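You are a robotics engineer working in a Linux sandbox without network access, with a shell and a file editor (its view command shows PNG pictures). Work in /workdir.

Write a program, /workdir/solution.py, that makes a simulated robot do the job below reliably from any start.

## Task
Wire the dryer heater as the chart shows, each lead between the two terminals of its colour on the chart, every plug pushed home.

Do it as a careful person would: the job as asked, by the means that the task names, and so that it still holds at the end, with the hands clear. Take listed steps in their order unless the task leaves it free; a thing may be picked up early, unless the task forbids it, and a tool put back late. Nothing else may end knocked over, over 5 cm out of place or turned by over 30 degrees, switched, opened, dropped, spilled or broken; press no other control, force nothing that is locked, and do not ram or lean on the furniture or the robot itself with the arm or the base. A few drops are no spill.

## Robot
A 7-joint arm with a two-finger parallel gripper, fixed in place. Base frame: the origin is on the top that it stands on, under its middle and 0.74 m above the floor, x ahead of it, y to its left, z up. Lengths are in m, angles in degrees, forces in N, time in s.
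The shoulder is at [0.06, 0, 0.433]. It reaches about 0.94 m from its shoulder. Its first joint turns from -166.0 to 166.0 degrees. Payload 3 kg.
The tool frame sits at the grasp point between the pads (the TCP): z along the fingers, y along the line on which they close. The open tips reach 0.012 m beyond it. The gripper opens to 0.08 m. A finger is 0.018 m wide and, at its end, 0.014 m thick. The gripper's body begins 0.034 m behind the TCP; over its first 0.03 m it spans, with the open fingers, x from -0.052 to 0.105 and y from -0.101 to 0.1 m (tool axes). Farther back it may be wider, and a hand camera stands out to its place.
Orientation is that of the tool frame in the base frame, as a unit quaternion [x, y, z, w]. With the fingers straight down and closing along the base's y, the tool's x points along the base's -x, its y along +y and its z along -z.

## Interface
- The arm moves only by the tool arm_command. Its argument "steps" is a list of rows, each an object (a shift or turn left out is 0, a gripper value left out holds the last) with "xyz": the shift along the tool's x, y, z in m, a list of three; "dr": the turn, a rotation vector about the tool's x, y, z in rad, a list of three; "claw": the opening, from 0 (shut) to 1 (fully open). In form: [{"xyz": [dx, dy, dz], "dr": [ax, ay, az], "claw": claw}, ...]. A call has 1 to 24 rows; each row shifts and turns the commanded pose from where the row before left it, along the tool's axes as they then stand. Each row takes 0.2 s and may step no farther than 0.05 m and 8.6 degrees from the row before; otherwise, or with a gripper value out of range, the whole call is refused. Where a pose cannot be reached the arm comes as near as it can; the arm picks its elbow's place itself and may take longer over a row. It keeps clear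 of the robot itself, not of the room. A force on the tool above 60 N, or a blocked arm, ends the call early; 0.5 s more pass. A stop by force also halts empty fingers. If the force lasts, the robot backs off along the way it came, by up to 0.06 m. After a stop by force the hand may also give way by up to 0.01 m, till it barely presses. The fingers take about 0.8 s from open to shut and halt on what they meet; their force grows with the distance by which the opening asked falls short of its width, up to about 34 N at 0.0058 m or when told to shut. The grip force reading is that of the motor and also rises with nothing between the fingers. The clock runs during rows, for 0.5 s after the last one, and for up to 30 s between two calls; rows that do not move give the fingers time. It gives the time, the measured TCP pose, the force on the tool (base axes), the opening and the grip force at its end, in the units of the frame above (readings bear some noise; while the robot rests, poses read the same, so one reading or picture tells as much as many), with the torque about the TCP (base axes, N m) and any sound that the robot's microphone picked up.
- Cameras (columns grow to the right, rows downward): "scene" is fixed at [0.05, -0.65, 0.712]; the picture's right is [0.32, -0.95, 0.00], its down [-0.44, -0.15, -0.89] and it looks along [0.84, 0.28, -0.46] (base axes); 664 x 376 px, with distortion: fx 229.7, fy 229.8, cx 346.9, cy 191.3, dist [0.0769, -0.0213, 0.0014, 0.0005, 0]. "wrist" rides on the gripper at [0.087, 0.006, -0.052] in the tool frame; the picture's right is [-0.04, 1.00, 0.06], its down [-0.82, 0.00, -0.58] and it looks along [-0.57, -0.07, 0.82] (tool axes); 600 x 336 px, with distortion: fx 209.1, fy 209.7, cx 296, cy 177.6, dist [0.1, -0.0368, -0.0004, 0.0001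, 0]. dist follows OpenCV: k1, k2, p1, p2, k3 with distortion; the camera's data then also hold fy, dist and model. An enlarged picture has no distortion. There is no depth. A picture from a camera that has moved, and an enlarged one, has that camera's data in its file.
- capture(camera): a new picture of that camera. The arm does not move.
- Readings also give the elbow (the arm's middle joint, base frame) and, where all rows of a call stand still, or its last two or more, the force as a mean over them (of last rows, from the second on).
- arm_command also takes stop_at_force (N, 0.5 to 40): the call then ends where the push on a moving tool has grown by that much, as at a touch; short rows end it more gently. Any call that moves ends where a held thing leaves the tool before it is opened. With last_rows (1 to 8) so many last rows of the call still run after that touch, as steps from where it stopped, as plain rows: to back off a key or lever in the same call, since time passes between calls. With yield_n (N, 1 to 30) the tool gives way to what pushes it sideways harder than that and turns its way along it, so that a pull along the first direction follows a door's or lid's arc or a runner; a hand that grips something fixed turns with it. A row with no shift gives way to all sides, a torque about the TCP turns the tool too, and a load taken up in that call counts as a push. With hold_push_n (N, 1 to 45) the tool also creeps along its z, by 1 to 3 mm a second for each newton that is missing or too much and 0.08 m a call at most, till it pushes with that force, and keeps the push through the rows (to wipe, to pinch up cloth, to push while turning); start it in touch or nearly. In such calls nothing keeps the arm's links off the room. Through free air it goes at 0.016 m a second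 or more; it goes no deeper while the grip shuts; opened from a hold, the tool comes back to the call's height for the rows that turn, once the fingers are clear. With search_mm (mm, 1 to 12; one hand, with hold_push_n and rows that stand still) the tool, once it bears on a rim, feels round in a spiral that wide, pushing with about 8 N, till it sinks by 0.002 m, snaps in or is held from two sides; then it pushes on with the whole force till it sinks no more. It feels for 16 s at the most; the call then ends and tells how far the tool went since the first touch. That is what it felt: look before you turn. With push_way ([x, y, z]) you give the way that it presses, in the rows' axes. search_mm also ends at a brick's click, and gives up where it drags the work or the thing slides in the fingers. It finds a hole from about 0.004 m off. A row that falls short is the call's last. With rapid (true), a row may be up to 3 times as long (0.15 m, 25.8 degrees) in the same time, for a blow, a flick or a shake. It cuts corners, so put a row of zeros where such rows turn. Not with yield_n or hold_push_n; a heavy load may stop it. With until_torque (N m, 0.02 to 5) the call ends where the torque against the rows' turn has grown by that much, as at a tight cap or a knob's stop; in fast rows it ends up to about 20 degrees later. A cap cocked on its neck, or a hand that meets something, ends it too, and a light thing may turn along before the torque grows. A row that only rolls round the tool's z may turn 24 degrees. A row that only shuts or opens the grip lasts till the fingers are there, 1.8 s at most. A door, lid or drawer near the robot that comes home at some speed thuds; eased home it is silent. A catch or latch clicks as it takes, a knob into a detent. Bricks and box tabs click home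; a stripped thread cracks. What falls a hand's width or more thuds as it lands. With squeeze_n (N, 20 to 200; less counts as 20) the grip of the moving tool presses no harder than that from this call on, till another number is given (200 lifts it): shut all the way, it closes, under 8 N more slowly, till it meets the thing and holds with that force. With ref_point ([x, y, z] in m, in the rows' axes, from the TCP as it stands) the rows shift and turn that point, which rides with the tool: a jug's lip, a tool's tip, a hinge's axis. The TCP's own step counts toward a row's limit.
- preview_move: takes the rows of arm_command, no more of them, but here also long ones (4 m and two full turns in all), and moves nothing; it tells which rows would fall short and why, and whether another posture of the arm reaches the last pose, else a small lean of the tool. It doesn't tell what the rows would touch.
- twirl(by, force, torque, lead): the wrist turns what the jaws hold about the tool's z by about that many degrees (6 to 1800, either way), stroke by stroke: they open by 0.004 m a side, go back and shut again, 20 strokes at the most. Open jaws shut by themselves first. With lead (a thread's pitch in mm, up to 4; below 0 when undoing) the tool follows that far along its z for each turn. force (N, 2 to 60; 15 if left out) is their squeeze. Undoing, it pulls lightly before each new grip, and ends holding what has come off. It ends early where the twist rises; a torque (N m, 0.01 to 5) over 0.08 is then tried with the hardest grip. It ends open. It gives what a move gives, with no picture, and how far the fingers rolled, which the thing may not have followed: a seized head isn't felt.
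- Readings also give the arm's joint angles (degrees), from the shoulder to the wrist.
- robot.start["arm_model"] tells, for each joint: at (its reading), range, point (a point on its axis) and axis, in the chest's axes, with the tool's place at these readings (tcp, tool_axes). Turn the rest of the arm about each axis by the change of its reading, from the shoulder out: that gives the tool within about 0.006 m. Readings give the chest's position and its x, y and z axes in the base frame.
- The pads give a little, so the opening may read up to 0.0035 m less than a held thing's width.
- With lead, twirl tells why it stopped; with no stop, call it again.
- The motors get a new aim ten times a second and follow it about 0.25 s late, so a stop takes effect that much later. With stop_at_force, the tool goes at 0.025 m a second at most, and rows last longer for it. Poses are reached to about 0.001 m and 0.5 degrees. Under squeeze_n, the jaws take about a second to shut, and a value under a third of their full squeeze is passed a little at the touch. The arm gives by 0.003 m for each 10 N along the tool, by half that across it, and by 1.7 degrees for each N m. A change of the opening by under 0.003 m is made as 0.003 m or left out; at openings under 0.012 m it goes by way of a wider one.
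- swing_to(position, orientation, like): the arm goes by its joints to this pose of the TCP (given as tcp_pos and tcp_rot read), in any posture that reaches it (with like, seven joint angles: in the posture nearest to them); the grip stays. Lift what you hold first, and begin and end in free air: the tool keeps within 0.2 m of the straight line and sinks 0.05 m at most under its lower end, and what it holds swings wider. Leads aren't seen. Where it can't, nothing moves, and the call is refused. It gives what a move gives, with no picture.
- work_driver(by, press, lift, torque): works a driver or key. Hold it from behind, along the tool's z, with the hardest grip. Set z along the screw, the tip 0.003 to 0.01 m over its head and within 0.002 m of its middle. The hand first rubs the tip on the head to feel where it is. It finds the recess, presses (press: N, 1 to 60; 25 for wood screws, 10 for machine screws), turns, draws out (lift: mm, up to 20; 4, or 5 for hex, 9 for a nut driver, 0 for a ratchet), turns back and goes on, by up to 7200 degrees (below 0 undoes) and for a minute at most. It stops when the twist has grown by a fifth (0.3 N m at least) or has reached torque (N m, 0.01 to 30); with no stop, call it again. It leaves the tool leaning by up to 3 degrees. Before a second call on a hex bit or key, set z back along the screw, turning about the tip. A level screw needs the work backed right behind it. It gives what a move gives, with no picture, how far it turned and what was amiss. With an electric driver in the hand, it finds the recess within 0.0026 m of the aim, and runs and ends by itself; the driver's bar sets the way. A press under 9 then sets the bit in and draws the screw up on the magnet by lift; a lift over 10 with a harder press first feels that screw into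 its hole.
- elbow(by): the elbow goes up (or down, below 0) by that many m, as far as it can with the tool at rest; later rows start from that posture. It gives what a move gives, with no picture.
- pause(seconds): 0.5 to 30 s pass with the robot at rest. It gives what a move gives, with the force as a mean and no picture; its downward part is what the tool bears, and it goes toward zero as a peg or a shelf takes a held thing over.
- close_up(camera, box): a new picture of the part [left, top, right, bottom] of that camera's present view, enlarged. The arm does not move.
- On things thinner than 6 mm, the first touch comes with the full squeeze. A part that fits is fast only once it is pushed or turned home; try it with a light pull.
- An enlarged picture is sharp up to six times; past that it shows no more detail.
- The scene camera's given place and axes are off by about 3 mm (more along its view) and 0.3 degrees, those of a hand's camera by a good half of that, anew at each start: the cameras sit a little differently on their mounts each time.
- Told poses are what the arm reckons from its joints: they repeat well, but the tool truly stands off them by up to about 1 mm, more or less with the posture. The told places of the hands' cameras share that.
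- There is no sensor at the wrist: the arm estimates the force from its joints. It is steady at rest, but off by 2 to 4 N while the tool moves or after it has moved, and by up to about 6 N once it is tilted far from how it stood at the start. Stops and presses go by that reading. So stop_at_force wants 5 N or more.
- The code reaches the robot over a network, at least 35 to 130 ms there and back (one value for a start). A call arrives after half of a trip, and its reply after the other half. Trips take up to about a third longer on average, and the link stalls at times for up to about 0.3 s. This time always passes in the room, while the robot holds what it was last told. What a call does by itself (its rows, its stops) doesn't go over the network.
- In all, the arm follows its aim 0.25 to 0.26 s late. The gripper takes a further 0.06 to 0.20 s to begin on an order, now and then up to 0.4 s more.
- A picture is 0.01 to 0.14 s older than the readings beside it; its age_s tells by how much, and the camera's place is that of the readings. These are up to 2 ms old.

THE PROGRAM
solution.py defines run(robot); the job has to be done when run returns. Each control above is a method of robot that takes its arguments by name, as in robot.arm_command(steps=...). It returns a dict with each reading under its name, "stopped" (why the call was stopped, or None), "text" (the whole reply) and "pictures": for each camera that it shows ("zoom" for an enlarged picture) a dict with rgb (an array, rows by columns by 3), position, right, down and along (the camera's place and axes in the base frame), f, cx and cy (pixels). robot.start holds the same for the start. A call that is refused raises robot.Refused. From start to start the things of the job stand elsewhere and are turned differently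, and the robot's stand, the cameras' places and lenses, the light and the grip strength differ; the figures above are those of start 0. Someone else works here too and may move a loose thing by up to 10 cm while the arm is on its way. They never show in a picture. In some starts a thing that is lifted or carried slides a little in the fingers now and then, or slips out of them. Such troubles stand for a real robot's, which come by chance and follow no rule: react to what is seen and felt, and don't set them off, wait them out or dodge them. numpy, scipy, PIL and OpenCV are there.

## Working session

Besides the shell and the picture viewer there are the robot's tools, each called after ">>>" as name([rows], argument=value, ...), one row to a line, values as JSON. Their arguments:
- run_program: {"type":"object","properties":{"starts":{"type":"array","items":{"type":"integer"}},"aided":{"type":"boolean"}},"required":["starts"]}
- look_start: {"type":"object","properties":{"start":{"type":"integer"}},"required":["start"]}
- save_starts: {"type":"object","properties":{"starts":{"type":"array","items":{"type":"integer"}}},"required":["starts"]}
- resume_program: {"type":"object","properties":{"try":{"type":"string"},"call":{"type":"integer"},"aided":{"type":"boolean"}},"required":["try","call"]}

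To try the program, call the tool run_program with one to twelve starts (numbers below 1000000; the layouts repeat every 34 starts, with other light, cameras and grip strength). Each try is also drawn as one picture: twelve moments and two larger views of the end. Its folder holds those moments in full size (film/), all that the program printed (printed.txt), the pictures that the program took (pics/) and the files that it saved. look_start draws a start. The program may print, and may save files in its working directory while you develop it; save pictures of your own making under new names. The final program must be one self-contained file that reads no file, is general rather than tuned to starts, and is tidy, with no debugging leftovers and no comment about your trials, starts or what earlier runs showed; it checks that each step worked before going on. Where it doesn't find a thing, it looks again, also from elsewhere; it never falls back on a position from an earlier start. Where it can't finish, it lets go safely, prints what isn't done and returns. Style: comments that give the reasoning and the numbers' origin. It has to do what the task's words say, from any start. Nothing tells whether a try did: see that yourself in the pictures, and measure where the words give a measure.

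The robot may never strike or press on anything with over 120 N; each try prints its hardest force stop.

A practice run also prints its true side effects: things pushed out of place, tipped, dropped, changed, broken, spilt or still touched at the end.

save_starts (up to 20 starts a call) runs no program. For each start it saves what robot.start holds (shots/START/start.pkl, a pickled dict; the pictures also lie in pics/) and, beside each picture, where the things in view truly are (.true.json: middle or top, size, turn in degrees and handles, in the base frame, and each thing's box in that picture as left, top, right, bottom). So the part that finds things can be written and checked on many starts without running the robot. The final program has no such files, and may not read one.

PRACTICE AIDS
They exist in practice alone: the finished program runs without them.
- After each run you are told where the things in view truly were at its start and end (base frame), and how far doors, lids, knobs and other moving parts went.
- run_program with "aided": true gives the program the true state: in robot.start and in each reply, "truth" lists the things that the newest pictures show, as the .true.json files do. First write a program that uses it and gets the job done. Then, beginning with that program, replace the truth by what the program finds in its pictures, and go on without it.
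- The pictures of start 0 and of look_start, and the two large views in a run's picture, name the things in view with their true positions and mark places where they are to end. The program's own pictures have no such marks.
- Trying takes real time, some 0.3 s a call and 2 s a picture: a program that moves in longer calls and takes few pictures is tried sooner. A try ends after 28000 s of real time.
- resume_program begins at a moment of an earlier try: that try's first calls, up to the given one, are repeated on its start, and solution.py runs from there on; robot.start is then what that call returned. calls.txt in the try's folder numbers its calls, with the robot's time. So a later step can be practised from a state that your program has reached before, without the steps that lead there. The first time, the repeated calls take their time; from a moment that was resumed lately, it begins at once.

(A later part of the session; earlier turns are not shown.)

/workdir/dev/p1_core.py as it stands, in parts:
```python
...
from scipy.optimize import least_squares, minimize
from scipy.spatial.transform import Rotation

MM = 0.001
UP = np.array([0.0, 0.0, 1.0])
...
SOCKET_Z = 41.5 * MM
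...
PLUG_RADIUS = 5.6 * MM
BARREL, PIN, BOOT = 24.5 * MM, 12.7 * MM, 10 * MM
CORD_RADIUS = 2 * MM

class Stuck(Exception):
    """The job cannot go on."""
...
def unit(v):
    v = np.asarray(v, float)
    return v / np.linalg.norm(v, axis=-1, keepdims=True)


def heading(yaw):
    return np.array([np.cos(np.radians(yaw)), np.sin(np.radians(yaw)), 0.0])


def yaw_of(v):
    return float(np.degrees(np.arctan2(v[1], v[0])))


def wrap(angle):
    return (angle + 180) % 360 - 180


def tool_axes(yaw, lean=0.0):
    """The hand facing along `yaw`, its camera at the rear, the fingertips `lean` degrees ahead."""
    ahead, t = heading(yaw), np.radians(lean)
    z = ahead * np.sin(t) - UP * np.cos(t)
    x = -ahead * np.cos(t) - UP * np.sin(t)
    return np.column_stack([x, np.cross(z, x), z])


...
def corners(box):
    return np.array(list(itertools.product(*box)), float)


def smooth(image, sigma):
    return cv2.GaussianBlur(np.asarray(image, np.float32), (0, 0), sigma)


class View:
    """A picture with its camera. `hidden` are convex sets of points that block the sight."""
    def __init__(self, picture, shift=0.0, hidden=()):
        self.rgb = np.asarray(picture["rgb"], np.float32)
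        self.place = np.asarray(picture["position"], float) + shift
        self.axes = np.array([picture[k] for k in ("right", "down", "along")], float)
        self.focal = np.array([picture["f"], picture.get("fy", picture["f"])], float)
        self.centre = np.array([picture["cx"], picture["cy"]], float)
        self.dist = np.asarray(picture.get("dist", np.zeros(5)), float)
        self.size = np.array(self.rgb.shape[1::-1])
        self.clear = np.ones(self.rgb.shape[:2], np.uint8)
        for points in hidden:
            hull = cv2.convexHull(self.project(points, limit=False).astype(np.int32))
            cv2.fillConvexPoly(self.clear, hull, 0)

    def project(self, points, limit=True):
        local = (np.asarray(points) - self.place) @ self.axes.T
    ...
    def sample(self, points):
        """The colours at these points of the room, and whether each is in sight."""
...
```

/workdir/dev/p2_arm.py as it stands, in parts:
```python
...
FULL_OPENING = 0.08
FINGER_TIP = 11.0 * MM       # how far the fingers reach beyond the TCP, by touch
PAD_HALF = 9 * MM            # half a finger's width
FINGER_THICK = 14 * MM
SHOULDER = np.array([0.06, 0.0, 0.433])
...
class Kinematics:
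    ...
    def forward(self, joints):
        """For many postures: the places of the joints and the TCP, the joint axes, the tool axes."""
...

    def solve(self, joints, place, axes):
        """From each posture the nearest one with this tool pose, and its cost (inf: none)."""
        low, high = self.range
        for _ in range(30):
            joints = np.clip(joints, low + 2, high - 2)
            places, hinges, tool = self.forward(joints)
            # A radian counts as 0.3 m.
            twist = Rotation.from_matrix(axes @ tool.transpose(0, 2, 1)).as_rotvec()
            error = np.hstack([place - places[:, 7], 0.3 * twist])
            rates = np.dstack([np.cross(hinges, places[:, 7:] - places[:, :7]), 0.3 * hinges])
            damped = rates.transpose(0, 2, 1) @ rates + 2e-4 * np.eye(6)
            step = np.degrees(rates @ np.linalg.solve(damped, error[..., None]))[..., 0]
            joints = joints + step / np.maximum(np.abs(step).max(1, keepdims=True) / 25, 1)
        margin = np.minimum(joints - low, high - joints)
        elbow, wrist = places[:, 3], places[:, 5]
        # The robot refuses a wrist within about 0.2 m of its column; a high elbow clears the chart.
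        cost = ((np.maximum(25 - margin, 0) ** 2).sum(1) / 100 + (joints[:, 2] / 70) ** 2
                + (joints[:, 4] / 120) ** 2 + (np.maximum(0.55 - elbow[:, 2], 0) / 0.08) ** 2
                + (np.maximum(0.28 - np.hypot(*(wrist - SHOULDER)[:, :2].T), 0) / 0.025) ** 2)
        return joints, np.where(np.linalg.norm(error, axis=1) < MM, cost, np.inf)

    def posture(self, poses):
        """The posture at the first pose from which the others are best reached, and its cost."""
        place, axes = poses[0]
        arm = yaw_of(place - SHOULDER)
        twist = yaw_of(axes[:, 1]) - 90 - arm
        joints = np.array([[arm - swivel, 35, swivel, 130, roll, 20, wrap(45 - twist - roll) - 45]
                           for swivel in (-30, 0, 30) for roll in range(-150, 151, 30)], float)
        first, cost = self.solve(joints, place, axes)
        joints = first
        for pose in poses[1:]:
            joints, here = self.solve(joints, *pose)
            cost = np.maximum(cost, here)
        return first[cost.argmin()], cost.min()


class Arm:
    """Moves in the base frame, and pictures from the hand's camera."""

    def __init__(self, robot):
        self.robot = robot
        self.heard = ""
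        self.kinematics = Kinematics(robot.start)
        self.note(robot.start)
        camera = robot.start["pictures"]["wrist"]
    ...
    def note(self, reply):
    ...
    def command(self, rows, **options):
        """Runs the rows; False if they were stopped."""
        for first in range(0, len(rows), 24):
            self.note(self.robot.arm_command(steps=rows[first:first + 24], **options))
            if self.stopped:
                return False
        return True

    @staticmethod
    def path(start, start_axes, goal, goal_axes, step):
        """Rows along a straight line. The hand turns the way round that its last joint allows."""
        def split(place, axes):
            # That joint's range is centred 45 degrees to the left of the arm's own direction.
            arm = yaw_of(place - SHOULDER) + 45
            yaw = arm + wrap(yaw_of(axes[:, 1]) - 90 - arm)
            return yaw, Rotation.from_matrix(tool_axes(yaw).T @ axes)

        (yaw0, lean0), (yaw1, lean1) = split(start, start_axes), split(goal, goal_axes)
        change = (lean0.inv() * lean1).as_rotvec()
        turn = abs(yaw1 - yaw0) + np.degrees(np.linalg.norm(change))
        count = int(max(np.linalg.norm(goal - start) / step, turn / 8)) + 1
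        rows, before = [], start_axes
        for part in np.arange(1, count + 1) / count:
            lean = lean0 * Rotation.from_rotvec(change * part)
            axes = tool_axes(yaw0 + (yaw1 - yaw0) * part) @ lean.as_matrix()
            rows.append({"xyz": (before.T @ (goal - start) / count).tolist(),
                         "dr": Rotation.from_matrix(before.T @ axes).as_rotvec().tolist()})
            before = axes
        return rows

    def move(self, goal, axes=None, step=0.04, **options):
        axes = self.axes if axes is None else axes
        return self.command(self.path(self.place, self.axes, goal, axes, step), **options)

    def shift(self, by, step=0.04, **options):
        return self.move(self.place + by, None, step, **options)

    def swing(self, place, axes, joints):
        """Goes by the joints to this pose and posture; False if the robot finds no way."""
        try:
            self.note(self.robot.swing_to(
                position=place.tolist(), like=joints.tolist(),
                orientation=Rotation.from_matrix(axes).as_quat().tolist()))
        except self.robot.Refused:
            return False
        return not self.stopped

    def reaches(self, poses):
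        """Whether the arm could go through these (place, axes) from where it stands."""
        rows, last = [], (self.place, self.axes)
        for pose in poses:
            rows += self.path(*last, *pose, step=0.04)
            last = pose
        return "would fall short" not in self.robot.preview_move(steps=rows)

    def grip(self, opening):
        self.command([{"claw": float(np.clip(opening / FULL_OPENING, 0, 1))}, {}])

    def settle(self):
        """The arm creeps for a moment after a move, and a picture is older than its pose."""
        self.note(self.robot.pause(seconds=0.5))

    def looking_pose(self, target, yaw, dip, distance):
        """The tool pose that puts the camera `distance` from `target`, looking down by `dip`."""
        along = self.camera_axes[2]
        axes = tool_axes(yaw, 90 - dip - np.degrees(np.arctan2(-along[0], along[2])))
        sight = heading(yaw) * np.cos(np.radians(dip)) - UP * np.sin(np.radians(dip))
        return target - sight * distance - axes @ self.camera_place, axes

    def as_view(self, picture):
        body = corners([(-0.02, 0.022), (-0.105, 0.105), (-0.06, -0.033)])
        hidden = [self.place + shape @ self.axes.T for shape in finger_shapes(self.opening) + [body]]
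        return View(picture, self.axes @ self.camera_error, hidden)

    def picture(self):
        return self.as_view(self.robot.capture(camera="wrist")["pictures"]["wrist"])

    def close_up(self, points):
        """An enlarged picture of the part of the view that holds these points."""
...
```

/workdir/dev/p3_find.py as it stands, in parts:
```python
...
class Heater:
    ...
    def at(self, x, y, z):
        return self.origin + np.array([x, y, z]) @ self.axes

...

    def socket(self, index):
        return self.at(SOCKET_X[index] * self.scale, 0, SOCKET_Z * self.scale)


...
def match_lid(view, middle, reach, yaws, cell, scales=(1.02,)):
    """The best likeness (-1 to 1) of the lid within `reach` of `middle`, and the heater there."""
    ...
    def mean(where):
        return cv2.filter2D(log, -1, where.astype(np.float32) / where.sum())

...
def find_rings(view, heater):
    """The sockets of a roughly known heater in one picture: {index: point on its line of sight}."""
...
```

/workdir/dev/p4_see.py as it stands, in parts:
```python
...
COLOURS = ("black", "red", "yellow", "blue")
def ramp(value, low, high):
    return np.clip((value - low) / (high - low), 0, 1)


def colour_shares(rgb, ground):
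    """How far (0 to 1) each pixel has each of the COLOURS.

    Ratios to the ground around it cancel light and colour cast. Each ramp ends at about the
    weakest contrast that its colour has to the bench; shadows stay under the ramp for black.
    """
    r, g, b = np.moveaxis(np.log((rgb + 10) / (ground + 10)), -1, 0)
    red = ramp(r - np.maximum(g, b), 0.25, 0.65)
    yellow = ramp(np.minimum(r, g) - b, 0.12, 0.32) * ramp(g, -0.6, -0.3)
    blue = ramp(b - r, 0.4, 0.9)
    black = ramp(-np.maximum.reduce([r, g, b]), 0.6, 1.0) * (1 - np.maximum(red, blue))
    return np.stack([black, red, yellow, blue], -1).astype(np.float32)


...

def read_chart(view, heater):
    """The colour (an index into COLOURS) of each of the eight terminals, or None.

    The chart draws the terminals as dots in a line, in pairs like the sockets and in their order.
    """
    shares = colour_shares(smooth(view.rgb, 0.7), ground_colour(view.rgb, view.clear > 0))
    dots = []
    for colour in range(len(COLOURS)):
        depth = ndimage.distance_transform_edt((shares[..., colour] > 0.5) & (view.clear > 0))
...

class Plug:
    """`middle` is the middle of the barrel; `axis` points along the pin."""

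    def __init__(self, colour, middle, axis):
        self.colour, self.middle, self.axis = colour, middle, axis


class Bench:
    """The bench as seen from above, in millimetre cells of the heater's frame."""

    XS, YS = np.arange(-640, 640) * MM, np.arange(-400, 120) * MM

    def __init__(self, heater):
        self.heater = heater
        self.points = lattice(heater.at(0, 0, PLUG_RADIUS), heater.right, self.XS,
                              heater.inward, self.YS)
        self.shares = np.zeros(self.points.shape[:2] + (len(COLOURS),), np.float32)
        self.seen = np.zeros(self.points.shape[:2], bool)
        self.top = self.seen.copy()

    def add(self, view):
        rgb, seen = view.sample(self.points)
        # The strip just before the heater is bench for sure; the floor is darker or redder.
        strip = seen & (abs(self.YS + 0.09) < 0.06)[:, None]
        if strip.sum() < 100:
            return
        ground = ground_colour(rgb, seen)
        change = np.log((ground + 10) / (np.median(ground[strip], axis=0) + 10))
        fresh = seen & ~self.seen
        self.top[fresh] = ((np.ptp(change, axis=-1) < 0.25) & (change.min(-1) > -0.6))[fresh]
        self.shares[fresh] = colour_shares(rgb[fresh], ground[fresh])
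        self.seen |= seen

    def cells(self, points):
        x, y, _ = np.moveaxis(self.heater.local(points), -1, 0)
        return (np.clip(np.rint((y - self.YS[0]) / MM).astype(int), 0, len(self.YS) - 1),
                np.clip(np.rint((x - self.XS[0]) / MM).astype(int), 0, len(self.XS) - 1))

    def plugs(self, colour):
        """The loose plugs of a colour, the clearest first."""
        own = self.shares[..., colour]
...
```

View /tmp/m.png

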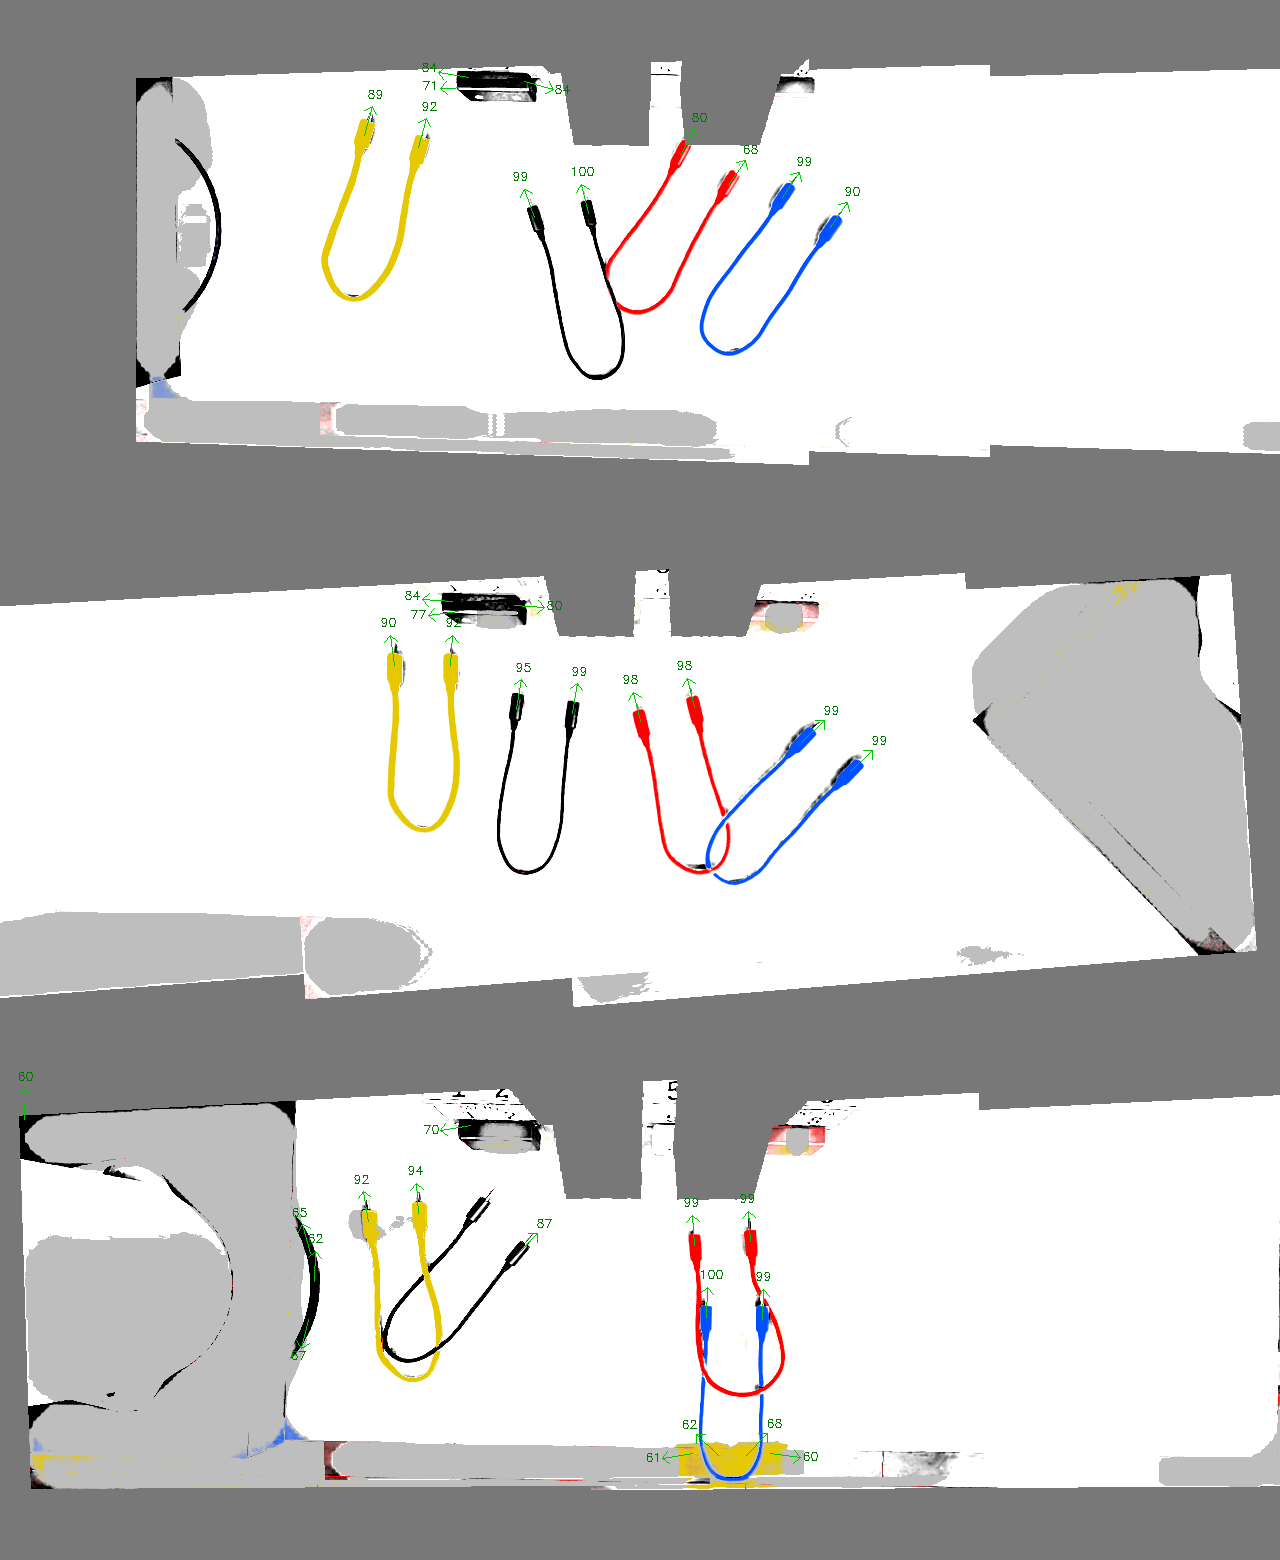

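```bash
cd /workdir && python3 - <<'E'
import re
p='dev/p4_see.py';s=open(p).read()
a=s.index('def colour_shares');b=s.index('def read_chart')
s=s[:a]+'''def colour_shares(rgb, ground, width=7):
    """How far (0 to 1) each pixel has each of the COLOURS.

    Ratios to the ground around it cancel light and colour cast. An edge lies at half of the
    strongest contrast within `width` pixels, or of the least that such a lead has to the bench.
    """
    r, g, b = np.moveaxis(np.log((rgb + 10) / (ground + 10)).astype(np.float32), -1, 0)

    def share(contrast, least):
        strongest = cv2.dilate(contrast, np.ones((width, width), np.uint8))
        return ramp(contrast / np.maximum(strongest, least), 0.4, 0.65)

    red = share(r - np.maximum(g, b), 0.8)
    yellow = share(np.minimum(r, g) - b, 0.36) * ramp(g, -0.9, -0.6) * (1 - red)
    blue = share(b - r, 1.1)
    black = share(-np.maximum.reduce([r, g, b]), 1.45) * (1 - np.maximum(red, blue))
    return np.stack([black, red, yellow, blue], -1)


def ground_colour(rgb, seen):
    """The median over 52 pixels, which is several times as wide as a plug or a dot."""
    # What is not in sight is chequered black and white, which leaves a median as it is.
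    small, seen = rgb[2::4, 2::4], seen[2::4, 2::4]
    chequer = 255 * (np.indices(seen.shape).sum(0) % 2)
    small = np.where(seen[..., None], small, chequer[..., None]).astype(np.uint8)
    return cv2.resize(cv2.medianBlur(small, 13), rgb.shape[1::-1]).astype(np.float32)


'''+s[b:]
s=s.replace('''        self.shares[fresh] = colour_shares(rgb[fresh], ground[fresh])
''','''        # Closing fills the highlight, up to 3 mm wide, that runs along a barrel.
        shares = cv2.morphologyEx(colour_shares(rgb, ground) * seen[..., None], cv2.MORPH_CLOSE, disc(2))
        self.shares[fresh] = shares[fresh]
''')
s=s.replace('''def colour_shares''','''def disc(radius):
    return cv2.getStructuringElement(cv2.MORPH_ELLIPSE, (2 * radius + 1,) * 2)


def colour_shares''',1)
a=s.index('class Plug');b=s.index('class Bench')
s=s[:a]+'''class Plug:
    """`middle` is the middle of the barrel; `axis` points along the pin."""

    def __init__(self, colour, middle, axis):
        self.colour, self.middle, self.axis = colour, middle, axis
        self.side = unit(np.cross(UP, axis))

    def cone(self, scale, *ends):
        """Points on the rims of a cone around the axis; each end is (place along it, radius)."""
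        angles = np.radians(np.arange(0, 360, 10))[:, None]
        circle = np.cos(angles) * self.side + np.sin(angles) * np.cross(self.axis, self.side)
        return np.vstack([self.middle + (at * self.axis + radius * circle) * scale for at, radius in ends])

    def beyond_outline(self, view, pixels, cone):
        """How many pixels each of these lies outside the outline of a cone."""
        tail, head = view.project([self.middle, self.middle + self.axis * BARREL])
        angles = np.radians(yaw_of(head - tail) + np.r_[0:360:15, 80:101:2, 260:281:2])
        normals = np.array([np.cos(angles), np.sin(angles)])
        return (pixels @ normals - (view.project(cone) @ normals).max(0)).max(1)


def fit_plug(rough, views, scale):
    """The plug whose outline fits close views from two sides, and the misfit (0 to 1)."""
    patches = []
    for view in views:
        per_mm = view.focal[0] * MM / np.linalg.norm(rough.middle - view.place)
        shares = colour_shares(smooth(view.rgb, 1), np.median(view.rgb[view.clear > 0], axis=0),
                               int(5 * per_mm))
        own = cv2.morphologyEx(shares[..., rough.colour], cv2.MORPH_CLOSE, disc(int(1.6 * per_mm)))
        other = np.delete(shares, [0, rough.colour], axis=-1).max(-1)
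        stride = max(int(0.7 * per_mm), 1)
        usable = ((view.clear > 0) & (other < 0.5))[::stride, ::stride]
        patches.append((view, per_mm, own, np.argwhere(usable)[:, ::-1] * stride))

    def posed(x):
        return Plug(rough.colour, rough.middle + x[:3] * MM,
                    unit(rough.axis + (x[3] * rough.side + x[4] * UP) / 12))

    def beyond(plug, view, pixels):
        barrel = plug.cone(scale, (BARREL / 2, PLUG_RADIUS), (-BARREL / 2, PLUG_RADIUS))
        boot = plug.cone(scale, (-BARREL / 2, BOOT_RADIUS), (-BARREL / 2 - BOOT, CORD_RADIUS))
        return np.minimum(*(plug.beyond_outline(view, pixels, cone) for cone in (barrel, boot)))

    # x: shift, swing of the barrel's end sideways and up, and swelling of the outline, all in mm.
    x = np.zeros(6)
    for blur in (3.0, 1.2, 0.5):
        plug, data = posed(x), []
        for view, per_mm, own, pixels in patches:
            # The pin may look like any colour, and the cord may bend: both are left out.
            pin = plug.cone(scale, (BARREL / 2 + 3 * MM, 3 * MM), (BARREL / 2 + 2 * PIN, 3 * MM))
            cord = plug.cone(scale, (-BARREL / 2 - BOOT, 4 * MM), (-BARREL / 2 - 3 * BOOT, 9 * MM))
            outside = beyond(plug, view, pixels) / per_mm
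            pixels = pixels[(outside < 1.5 + 2.5 * blur) & (plug.beyond_outline(view, pixels, cord) > 0)
                            & ((plug.beyond_outline(view, pixels, pin) > 0) | (outside < -1))]
            if len(pixels) < 100:
                return rough, 1.0
            data.append((view, per_mm, pixels, smooth(own, blur * per_mm)[pixels[:, 1], pixels[:, 0]]))

        def misfit(x):
            errors = [ndtr((x[5] - beyond(posed(x), view, pixels) / per_mm) / (blur + 0.15)) - seen
                      for view, per_mm, pixels, seen in data]
            return np.concatenate(errors + [x[3:] * [0.1, 0.25, 0.5] * blur])

        fit = least_squares(misfit, x, loss="soft_l1", f_scale=0.2, diff_step=None, max_nfev=10, xtol=1e-3)
        x = fit.x
    plug = posed(x); plug.swell = x[5]
    return plug, float(np.abs(fit.fun).mean())


'''+s[b:]
open(p,'w').write(s)

p='dev/p1_core.py';s=open(p).read()
s=s.replace('CORD_RADIUS = 2 * MM','BOOT_RADIUS, CORD_RADIUS = 4 * MM, 2 * MM').replace('import Rotation\n','import Rotation\nfrom scipy.special import ndtr\n')
s=s.replace('''        for points in hidden:
            hull =''','''        self.hide(hidden)

    def hide(self, shapes):
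        for points in shapes:
            hull =''').replace('''            cv2.fillConvexPoly(self.clear, hull, 0)
''','''            cv2.fillConvexPoly(self.clear, hull, 0)
        return self
''')
open(p,'w').write(s)

p='dev/p2_arm.py';s=open(p).read()
s=s.replace('FINGER_TIP = 11.0','FINGER_TIP = 11.7')
a=s.index('    def solve');b=s.index('class Arm')
s=s[:a]+'''    def solve(self, joints, place, axes):
        """From each posture the nearest one with this tool pose, and its cost (inf: none)."""
        low, high = self.range
        for _ in range(25):
            joints = np.clip(joints, low + 2, high - 2)
            places, hinges, tool = self.forward(joints)
            # A radian counts as 0.3 m.
            twist = Rotation.from_matrix(axes @ tool.transpose(0, 2, 1)).as_rotvec()
            error = np.hstack([place - places[:, 7], 0.3 * twist])
            rates = np.dstack([np.cross(hinges, places[:, 7:] - places[:, :7]), 0.3 * hinges])
            damped = rates.transpose(0, 2, 1) @ rates + 2e-4 * np.eye(6)
            step = np.degrees(rates @ np.linalg.solve(damped, error[..., None]))[..., 0]
            joints = joints + step / np.maximum(np.abs(step).max(1, keepdims=True) / 25, 1)
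        margin = np.minimum(joints - low, high - joints)
        elbow, wrist = places[:, 3], places[:, 5]
        # The robot refuses a wrist within about 0.2 m of its column; a high elbow clears the chart.
        cost = ((np.maximum(25 - margin, 0) ** 2).sum(1) / 100 + (joints[:, 2] / 70) ** 2
                + (joints[:, 4] / 100) ** 2 + (np.maximum(0.55 - elbow[:, 2], 0) / 0.08) ** 2
                + (np.maximum(0.25 - np.hypot(*(wrist - SHOULDER)[:, :2].T), 0) / 0.02) ** 2)
        return joints, np.where(np.linalg.norm(error, axis=1) < MM, cost, np.inf)

    def posture(self, poses, now):
        """The posture at the first pose from which the others are best reached, and its cost."""
        place, axes = poses[0]
        arm = yaw_of(place - SHOULDER)
        twist = yaw_of(axes[:, 1]) - 90 - arm
        joints = np.array([[arm - swivel, 35, swivel, 130, roll, 20, wrap(45 - twist - roll) - 45]
                           for swivel in (-30, 0, 30) for roll in range(-150, 151, 30)] + [now], float)
        first, cost = self.solve(joints, place, axes)
        joints = first
        for pose in poses[1:]:
            joints, here = self.solve(joints, *pose)
            cost = np.maximum(cost, here)
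        best = np.argmin(cost + np.abs(first - now).sum(1) / 500)
        return first[best], cost[best]

    def stages(self, start, goal, depth=3):
        """Postures from `start` to `goal` between which the tool keeps to a straight line."""
        middle = (start + goal) / 2
        places, _, tools = self.forward(np.array([start, middle, goal]))
        wanted = (places[0, 7] + places[2, 7]) / 2
        upright = Rotation.from_rotvec(np.cross(tools[1, :, 2], unit(tools[0, :, 2] + tools[2, :, 2])))
        stray = places[1, 7] - wanted
        if depth and (np.linalg.norm(stray) > 0.02 or stray[2] < -5 * MM or upright.magnitude() > 0.1):
            (middle,), (cost,) = self.solve(middle[None], wanted, upright.as_matrix() @ tools[1])
            if np.isfinite(cost):
                return self.stages(start, middle, depth - 1) + self.stages(middle, goal, depth - 1)
            dbg('no stage', stray, upright.magnitude())
        return [goal]


'''+s[b:]
a=s.index('    @staticmethod');b=s.index('    def grip')
s=s[:a]+'''    @staticmethod
    def path(start, start_axes, goal, goal_axes, step):
        """Rows along a straight line, each of at most `step` and 8 degrees."""
        turn = Rotation.from_matrix(start_axes.T @ goal_axes).as_rotvec()
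        count = int(max(np.linalg.norm(goal - start) / step, np.degrees(np.linalg.norm(turn)) / 8)) + 1
        shift = start_axes.T @ (goal - start) / count
        return [{"xyz": Rotation.from_rotvec(-turn * k / count).apply(shift).tolist(),
                 "dr": (turn / count).tolist()} for k in range(count)]

    def is_at(self, place, axes):
        turn = Rotation.from_matrix(axes.T @ self.axes).magnitude()
        return np.linalg.norm(place - self.place) < 4 * MM and np.degrees(turn) < 3

    def move(self, goal, axes=None, step=0.03, **options):
        """Goes there in a straight line; False if it is stopped or falls short."""
        axes = self.axes if axes is None else axes
        return (self.command(self.path(self.place, self.axes, goal, axes, step), **options)
                and self.is_at(goal, axes))

    def shift(self, by, step=0.03, **options):
        return self.move(self.place + by, None, step, **options)

    def travel(self, place, axes, then=()):
        """Goes there by the joints, into the posture that best suits the poses that follow."""
        goal, cost = self.kinematics.posture([(place, axes), *then], self.joints)
        dbg('travel', place, round(yaw_of(-axes[:, 0])), goal.round(), round(cost, 1))
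        if np.isfinite(cost):
            stages = np.array(self.kinematics.stages(self.joints, goal))
            places, _, tools = self.kinematics.forward(stages)
            try:
                for joints, there, tool in zip(stages, places[:, 7], tools):
                    self.note(self.robot.swing_to(
                        position=there.tolist(), like=joints.tolist(),
                        orientation=Rotation.from_matrix(tool).as_quat().tolist()))
                    if self.stopped:
                        return False
            except self.robot.Refused as e:
                dbg('refused', e)
        return self.is_at(place, axes) or (self.reaches([(place, axes)]) and self.move(place, axes))

    def reaches(self, poses):
        """Whether the arm could go straight through these (place, axes) from where it stands."""
        rows, last = [], (self.place, self.axes)
        for place, axes in poses:
            rows.append({"xyz": (last[1].T @ (place - last[0])).tolist(),
                         "dr": Rotation.from_matrix(last[1].T @ axes).as_rotvec().tolist()})
            last = place, axes
        return "would fall short" not in self.robot.preview_move(steps=rows)

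'''+s[b:]
s+='''
    def calibrate(self):
        """The camera sits up to 3 mm off its told place. The fingers in its picture show how far."""
        shots = []
        for opening in (12 * MM, FULL_OPENING):
            self.grip(opening)
            self.settle()
            half = opening / 2 + FINGER_THICK
            tips = corners([(-PAD_HALF, PAD_HALF), (-half, half), (-PAD_HALF, FINGER_TIP)])
            shots.append((self.close_up(self.place + tips @ self.axes.T), self.place, self.axes, self.opening))
        # Two edges between a black pad and its white finger, in tool axes from the pad's face.
        run = np.linspace(-1, 1, 12)[:, None]
        edges = np.vstack([[9, 9.43, 2.5] + run * [0, 0, 3], [0, 8.06, -7] + run * [5, 0, 0]])

        def dullness(x, gaps):
            # x: the camera's error, and how far blur moves the edges outward, in mm.
            total = 0
            for (view, place, axes, opening), side in itertools.product(shots, (-1, 1)):
                outward = opening / 2 / MM + x[3] + np.array([gaps, np.negative(gaps)])
                points = (edges + outward[..., None, None] * [0, 1, 0]) * [1, side, 1] - x[:3]
                white, black = np.sqrt(view.sample(place + points * MM @ axes.T)[0].mean(-1))
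                total -= (white - black).mean()
            return total

        trials = corners([np.arange(-4, 4.1), np.arange(-4, 4.1, 0.5), np.arange(-4, 4.1, 2), (0,)])
        best = min(trials, key=lambda x: dullness(x, (0.3, 0.6, 0.9)))
        fit = minimize(dullness, best, args=((0.1, 0.2, 0.3, 0.4),), method="Nelder-Mead",
                       options={"initial_simplex": best + 0.4 * np.eye(5, 4)})
        self.camera_error = fit.x[:3] * MM
        keep('camera_error', self.camera_error); dbg('camera', fit.x, fit.fun)
'''
open(p,'w').write(s)

p='dev/p3_find.py';s=open(p).read()
s=s.replace('''    def socket(self, index):''','''    def box(self, *spans):
        return self.origin + corners(spans) @ self.axes

    def socket(self, index):''')
s=s.rstrip()+'''


def fit_heater(rough, sightings):
    """The heater whose sockets lie on these lines of sight (index, camera, point); and the misfit."""
    def posed(x):
        return Heater(rough.origin + x[:3] * MM, rough.yaw + x[3], rough.scale + x[4] / 100)

    def misses(x):
        heater = posed(x)
        return np.concatenate([np.cross(heater.socket(index) - camera, unit(point - camera)) / MM
                               for index, camera, point in sightings])

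    fit = least_squares(misses, np.zeros(5), loss="soft_l1", f_scale=0.5)
    return posed(fit.x), np.median(np.linalg.norm(fit.fun.reshape(-1, 3), axis=1)) * MM
'''
open(p,'w').write(s)
E
cat > dev/p5_job.py <<'E'


# ---------------------------------------------------------------- measuring before the work

HOVER = 0.125       # TCP height over the bench at which the fingers clear the heater's lid


def find_heater(arm, robot):
    """Candidates for the heater, the likeliest first: from the start's pictures, then from above."""
    def search(view):
        return match_lid(view, arm.place, 0.6, range(0, 360, 4), 6 * MM)

    # The lid's likeness is over 0.7 where it is in full view; other things stay below.
    found = [search(View(robot.start["pictures"]["scene"])),
             search(arm.as_view(robot.start["pictures"]["wrist"]))]
    ahead = yaw_of(arm.place - SHOULDER)
    for turn, good in ((None, 0.8), (0, 0.72), (35, 0.72), (-35, 0.72), (70, 0.65), (-70, 0), (0, 0)):
        if turn is not None:
            spot = SHOULDER * [1, 1, 0] + heading(ahead + turn) * 0.42
            arm.travel(*arm.looking_pose(spot, ahead + turn, 85, 0.46))
            arm.settle()
            found.append(search(arm.picture()))
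        found.sort(key=lambda candidate: candidate[0])
        dbg('lid', [round(c[0], 2) for c in found])
        if found[-1][0] > good:
            yield found.pop()[1]


def measure_heater(arm, heater):
    """The heater to half a millimetre, from its sockets; None if they are not where expected."""
    def measure(looks):
        sightings = []
        for pose, xs in looks:
            if arm.travel(*pose):
                arm.settle()
                keep('rings', 0)
                view = arm.close_up(heater.box(xs, (0,), (0.02, 0.06)))
                rings = find_rings(view, heater)
                dbg('rings', list(rings))
                sightings += [(index, view.place, ring) for index, ring in rings.items()]
        # More than eight sightings cannot all come from one place.
        if len(sightings) < 11:
            return None
        fitted, misfit = fit_heater(heater, sightings)
        dbg('heater', fitted.origin, round(fitted.yaw, 2), round(fitted.scale, 4), misfit)
        keep('h', (fitted.origin, fitted.yaw, fitted.scale))
        return fitted if misfit < 2 * MM and abs(fitted.scale - 1) < 0.15 else None

    heater = measure([(arm.looking_pose(heater.at(0.02 * side, 0, SOCKET_Z), heater.yaw + 25 * side, 50, 0.27),
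                       (-0.18, 0.18)) for side in (-1, 0, 1)])
    if heater is None:
        return None
    # The arm's own error changes with its posture, so the hand now stands as it will to plug in.
    return measure([((heater.at(x, -0.06, 0.08), tool_axes(heater.yaw)), (x - 0.07, x + 0.07))
                    for x in np.linspace(0.125, -0.125, 6)])


def look_at_chart(arm, heater):
    """The chart's colours, once two readings agree."""
    readings = []
    for x, dip, reach in ((0, 35, 0.36), (0, 42, 0.3), (-0.15, 40, 0.3), (0.15, 40, 0.3), (0, 50, 0.5)):
        arm.travel(*arm.looking_pose(heater.at(x, 0.2, 0.1), heater.yaw, dip, 0.47))
        arm.settle()
        keep('chart', 0)
        colours = read_chart(arm.close_up(heater.box((x - reach, x + reach), (0.2,), (0.05, 0.25))), heater)
        dbg('chart', colours)
        if colours and colours in readings:
            return colours
        readings.append(colours)
    raise Stuck("the chart could not be read")
E
cat > dev/x3.py <<'E'
def run(robot):
    arm=Arm(robot)
    arm.shift(UP*max(0,.3-arm.place[2]))
    arm.calibrate()
    h=next(filter(None,(measure_heater(arm,c) for c in find_heater(arm,robot))),None)
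    arm.shift(UP*.1)
    print(look_at_chart(arm,h))
    R=tool_axes(h.yaw,-25);arm.grip(.024)
    arm.travel(h.at(0,-.15,.4)-R@arm.camera_place,R);arm.settle()
    for x in (0,-.3,.3):
        keep('survey',x); arm.close_up(h.box((x-.17,x+.17),(-.32,.04),(0,)))
    keep('full',0)
    T=[t for t in robot.capture(camera='wrist')['truth'] if 'plug' in t['name']]
    for t in T:
        yaw=h.yaw+wrap(2*(t['yaw']+90-h.yaw))/2
        P=np.array(t['centre']);R=tool_axes(yaw);G=P+UP*(HOVER-.005)
        side=min((-1,1),key=lambda s:abs(np.linalg.norm((G+s*.08*R[:,1]-SHOULDER)[:2])-.5))
        for k,g in enumerate((G+side*.08*R[:,1],G)):
            ok=arm.travel(g,R,[(G,R),(P+UP*.007,R)]);arm.settle()
            keep('close',(t,yaw,k));arm.close_up(P+corners([(-.04,.04),(-.04,.04),(0,)]))
            if not ok: print('fail',k,t['name'],P)
        if not arm.reaches([(P+UP*.007,R)]): print('no descent',t['name'],P)
E
cat > dev/mk <<'E'
#!/bin/bash
cd /workdir; cat dev/p[0-9]*.py "$@" dev/rec.py > solution.py; python3 -m pyflakes solution.py 2>/dev/null; python3 -m py_compile solution.py
E
chmod +x dev/mk; dev/mk dev/x3.py; cat >> dev/ld.py <<'E'
def dbg(*a): pass
def keep(*a): pass
E
```

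```text
(no output)
```

>>> run_program(starts=[6,17,24,43], aided=true)

```text
start 6: the program ran to its end; ended at 109 s after 117 calls; force stops 0; side effects: none; picture: runs/015_start6/film.png
truly, at the start (base frame, m): yellow lead middle [0.222, -0.1, -0.002]; yellow plug middle [0.217, 0.002, 0.001], turned -13.0 degrees; yellow plug middle [0.271, -0.011, 0.001], turned -13.0 degrees; black lead middle [0.422, -0.011, -0.002]; black plug middle [0.339, 0.048, 0.001], turned 39.0 degrees; black plug middle [0.383, 0.083, 0.001], turned 38.0 degrees; red lead middle [0.484, -0.059, -0.001]; red plug middle [0.475, 0.042, 0.001], turned -8.0 degrees; red plug middle [0.53, 0.032, 0.001], turned -13.0 degrees; blue lead middle [0.666, -0.015, -0.002]; blue plug middle [0.648, 0.085, 0.001], turned -6.0 degrees; blue plug middle [0.704, 0.08, 0.001], turned -6.0 degrees
truly, at the end (base frame, m): yellow lead middle [0.222, -0.1, -0.002]; yellow plug middle [0.217, 0.002, 0.001], turned -13.0 degrees; yellow plug middle [0.271, -0.011, 0.001], turned -13.0 degrees; black lead middle [0.422, -0.011, -0.002]; black plug middle [0.339, 0.048, 0.001], turned 39.0 degrees; black plug middle [0.383, 0.083, 0.001], turned 38.0 degrees; red lead middle [0.484, -0.059, -0.001]; red plug middle [0.475, 0.042, 0.001], turned -8.0 degrees; red plug middle [0.53, 0.032, 0.001], turned -13.0 degrees; blue lead middle [0.666, -0.015, -0.002]; blue plug middle [0.648, 0.085, 0.001], turned -6.0 degrees; blue plug middle [0.704, 0.08, 0.001], turned -6.0 degrees
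[0, 1, 1, 2, 0, 3, 2, 3]
fail 1 yellow plug [0.217 0.002 0.001]
no descent yellow plug [0.217 0.002 0.001]
real 65 cpu 3

start 17: the program ran to its end; ended at 94 s after 114 calls; force stops 0; side effects: none; picture: runs/015_start17/film.png
truly, at the start (base frame, m): yellow lead middle [0.201, 0.18, 0.0]; yellow plug middle [0.117, 0.238, 0.003], turned 40.0 degrees; yellow plug middle [0.159, 0.274, 0.003], turned 40.0 degrees; black lead middle [0.409, 0.244, 0.0]; black plug middle [0.312, 0.279, 0.003], turned 54.0 degrees; black plug middle [0.345, 0.324, 0.003], turned 54.0 degrees; red lead middle [0.494, 0.36, 0.0]; red plug middle [0.393, 0.381, 0.003], turned 62.0 degrees; red plug middle [0.419, 0.43, 0.003], turned 62.0 degrees; blue lead middle [0.519, 0.591, 0.0]; blue plug middle [0.427, 0.635, 0.003], turned 49.0 degrees; blue plug middle [0.464, 0.677, 0.003], turned 49.0 degrees; wiring chart middle [0.146, 0.659, 0.127], turned 45.0 degrees
truly, at the end (base frame, m): black lead middle [0.409, 0.244, 0.0]; black plug middle [0.312, 0.279, 0.003], turned 54.0 degrees; black plug middle [0.345, 0.324, 0.003], turned 54.0 degrees; red lead middle [0.494, 0.36, 0.0]; red plug middle [0.393, 0.381, 0.003], turned 62.0 degrees; red plug middle [0.419, 0.43, 0.003], turned 62.0 degrees; blue lead middle [0.519, 0.591, 0.0]; blue plug middle [0.427, 0.635, 0.003], turned 49.0 degrees; blue plug middle [0.464, 0.677, 0.003], turned 49.0 degrees; wiring chart middle [0.146, 0.659, 0.127], turned 45.0 degrees
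[0, 1, 1, 2, 0, 3, 2, 3]
no descent yellow plug [0.117 0.238 0.003]
no descent yellow plug [0.159 0.274 0.003]
no descent blue plug [0.464 0.677 0.003]
real 59 cpu 3

start 24: the program ran to its end; ended at 111 s after 120 calls; force stops 0; side effects: none; picture: runs/015_start24/film.png
truly, at the start (base frame, m): yellow lead middle [0.537, 0.537, -0.005]; yellow plug middle [0.598, 0.456, -0.001], turned -159.0 degrees; yellow plug middle [0.545, 0.436, -0.001], turned -159.0 degrees; black lead middle [0.382, 0.452, -0.005]; black plug middle [0.417, 0.357, -0.001], turned -176.0 degrees; black plug middle [0.361, 0.353, -0.001], turned -176.0 degrees; red lead middle [0.198, 0.383, -0.005]; red plug middle [0.289, 0.337, -0.001], turned -133.0 degrees; red plug middle [0.251, 0.296, -0.001], turned -133.0 degrees; blue lead middle [0.132, 0.271, -0.005]; blue plug middle [0.22, 0.219, -0.001], turned -137.0 degrees; blue plug middle [0.179, 0.18, -0.001], turned -137.0 degrees; wiring chart middle [0.614, 0.101, 0.136], turned -136.0 degrees
truly, at the end (base frame, m): yellow lead middle [0.537, 0.537, -0.005]; yellow plug middle [0.598, 0.456, -0.001], turned -159.0 degrees; yellow plug middle [0.545, 0.436, -0.001], turned -159.0 degrees; black lead middle [0.382, 0.452, -0.005]; black plug middle [0.417, 0.357, -0.001], turned -176.0 degrees; black plug middle [0.361, 0.353, -0.001], turned -176.0 degrees; red lead middle [0.198, 0.383, -0.005]; red plug middle [0.289, 0.337, -0.001], turned -133.0 degrees; red plug middle [0.251, 0.296, -0.001], turned -133.0 degrees; blue lead middle [0.132, 0.271, -0.005]; blue plug middle [0.22, 0.219, -0.001], turned -137.0 degrees; blue plug middle [0.179, 0.18, -0.001], turned -137.0 degrees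; wiring chart middle [0.614, 0.101, 0.136], turned -136.0 degrees
[0, 1, 1, 2, 0, 3, 2, 3]
no descent blue plug [ 0.22   0.219 -0.001]
no descent blue plug [ 0.179  0.18  -0.001]
real 66 cpu 3

start 43: the program ran to its end; ended at 98 s after 115 calls; force stops 0; side effects: none; picture: runs/015_start43/film.png
truly, at the start (base frame, m): yellow lead middle [0.206, -0.025, -0.002]; yellow plug middle [0.167, 0.067, 0.0], turned 7.0 degrees; yellow plug middle [0.215, 0.076, 0.001], turned 9.0 degrees; black lead middle [0.234, -0.014, -0.002]; black plug middle [0.277, 0.085, 0.0], turned -36.0 degrees; black plug middle [0.319, 0.037, 0.0], turned -40.0 degrees; red lead middle [0.54, -0.037, -0.001]; red plug middle [0.495, 0.054, 0.0], turned 6.0 degrees; red plug middle [0.55, 0.06, 0.0], turned 6.0 degrees; blue lead middle [0.537, -0.114, -0.003]; blue plug middle [0.508, -0.016, 0.0], turned 1.0 degrees; blue plug middle [0.564, -0.015, 0.0], turned 1.0 degrees
truly, at the end (base frame, m): yellow lead middle [0.206, -0.025, -0.002]; yellow plug middle [0.167, 0.067, 0.0], turned 7.0 degrees; yellow plug middle [0.215, 0.076, 0.001], turned 9.0 degrees; black lead middle [0.234, -0.014, -0.002]; black plug middle [0.277, 0.085, 0.0], turned -36.0 degrees; black plug middle [0.319, 0.037, 0.0], turned -40.0 degrees; red lead middle [0.54, -0.037, -0.001]; red plug middle [0.495, 0.054, 0.0], turned 6.0 degrees; red plug middle [0.55, 0.06, 0.0], turned 6.0 degrees; blue lead middle [0.537, -0.114, -0.003]; blue plug middle [0.508, -0.016, 0.0], turned 1.0 degrees; blue plug middle [0.564, -0.015, 0.0], turned 1.0 degrees
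[0, 1, 1, 2, 0, 3, 2, 3]
fail 0 yellow plug [0.167 0.067 0.   ]
fail 1 yellow plug [0.167 0.067 0.   ]
no descent yellow plug [0.167 0.067 0.   ]
fail 1 yellow plug [0.215 0.076 0.001]
no descent yellow plug [0.215 0.076 0.001]
real 61 cpu 3
```

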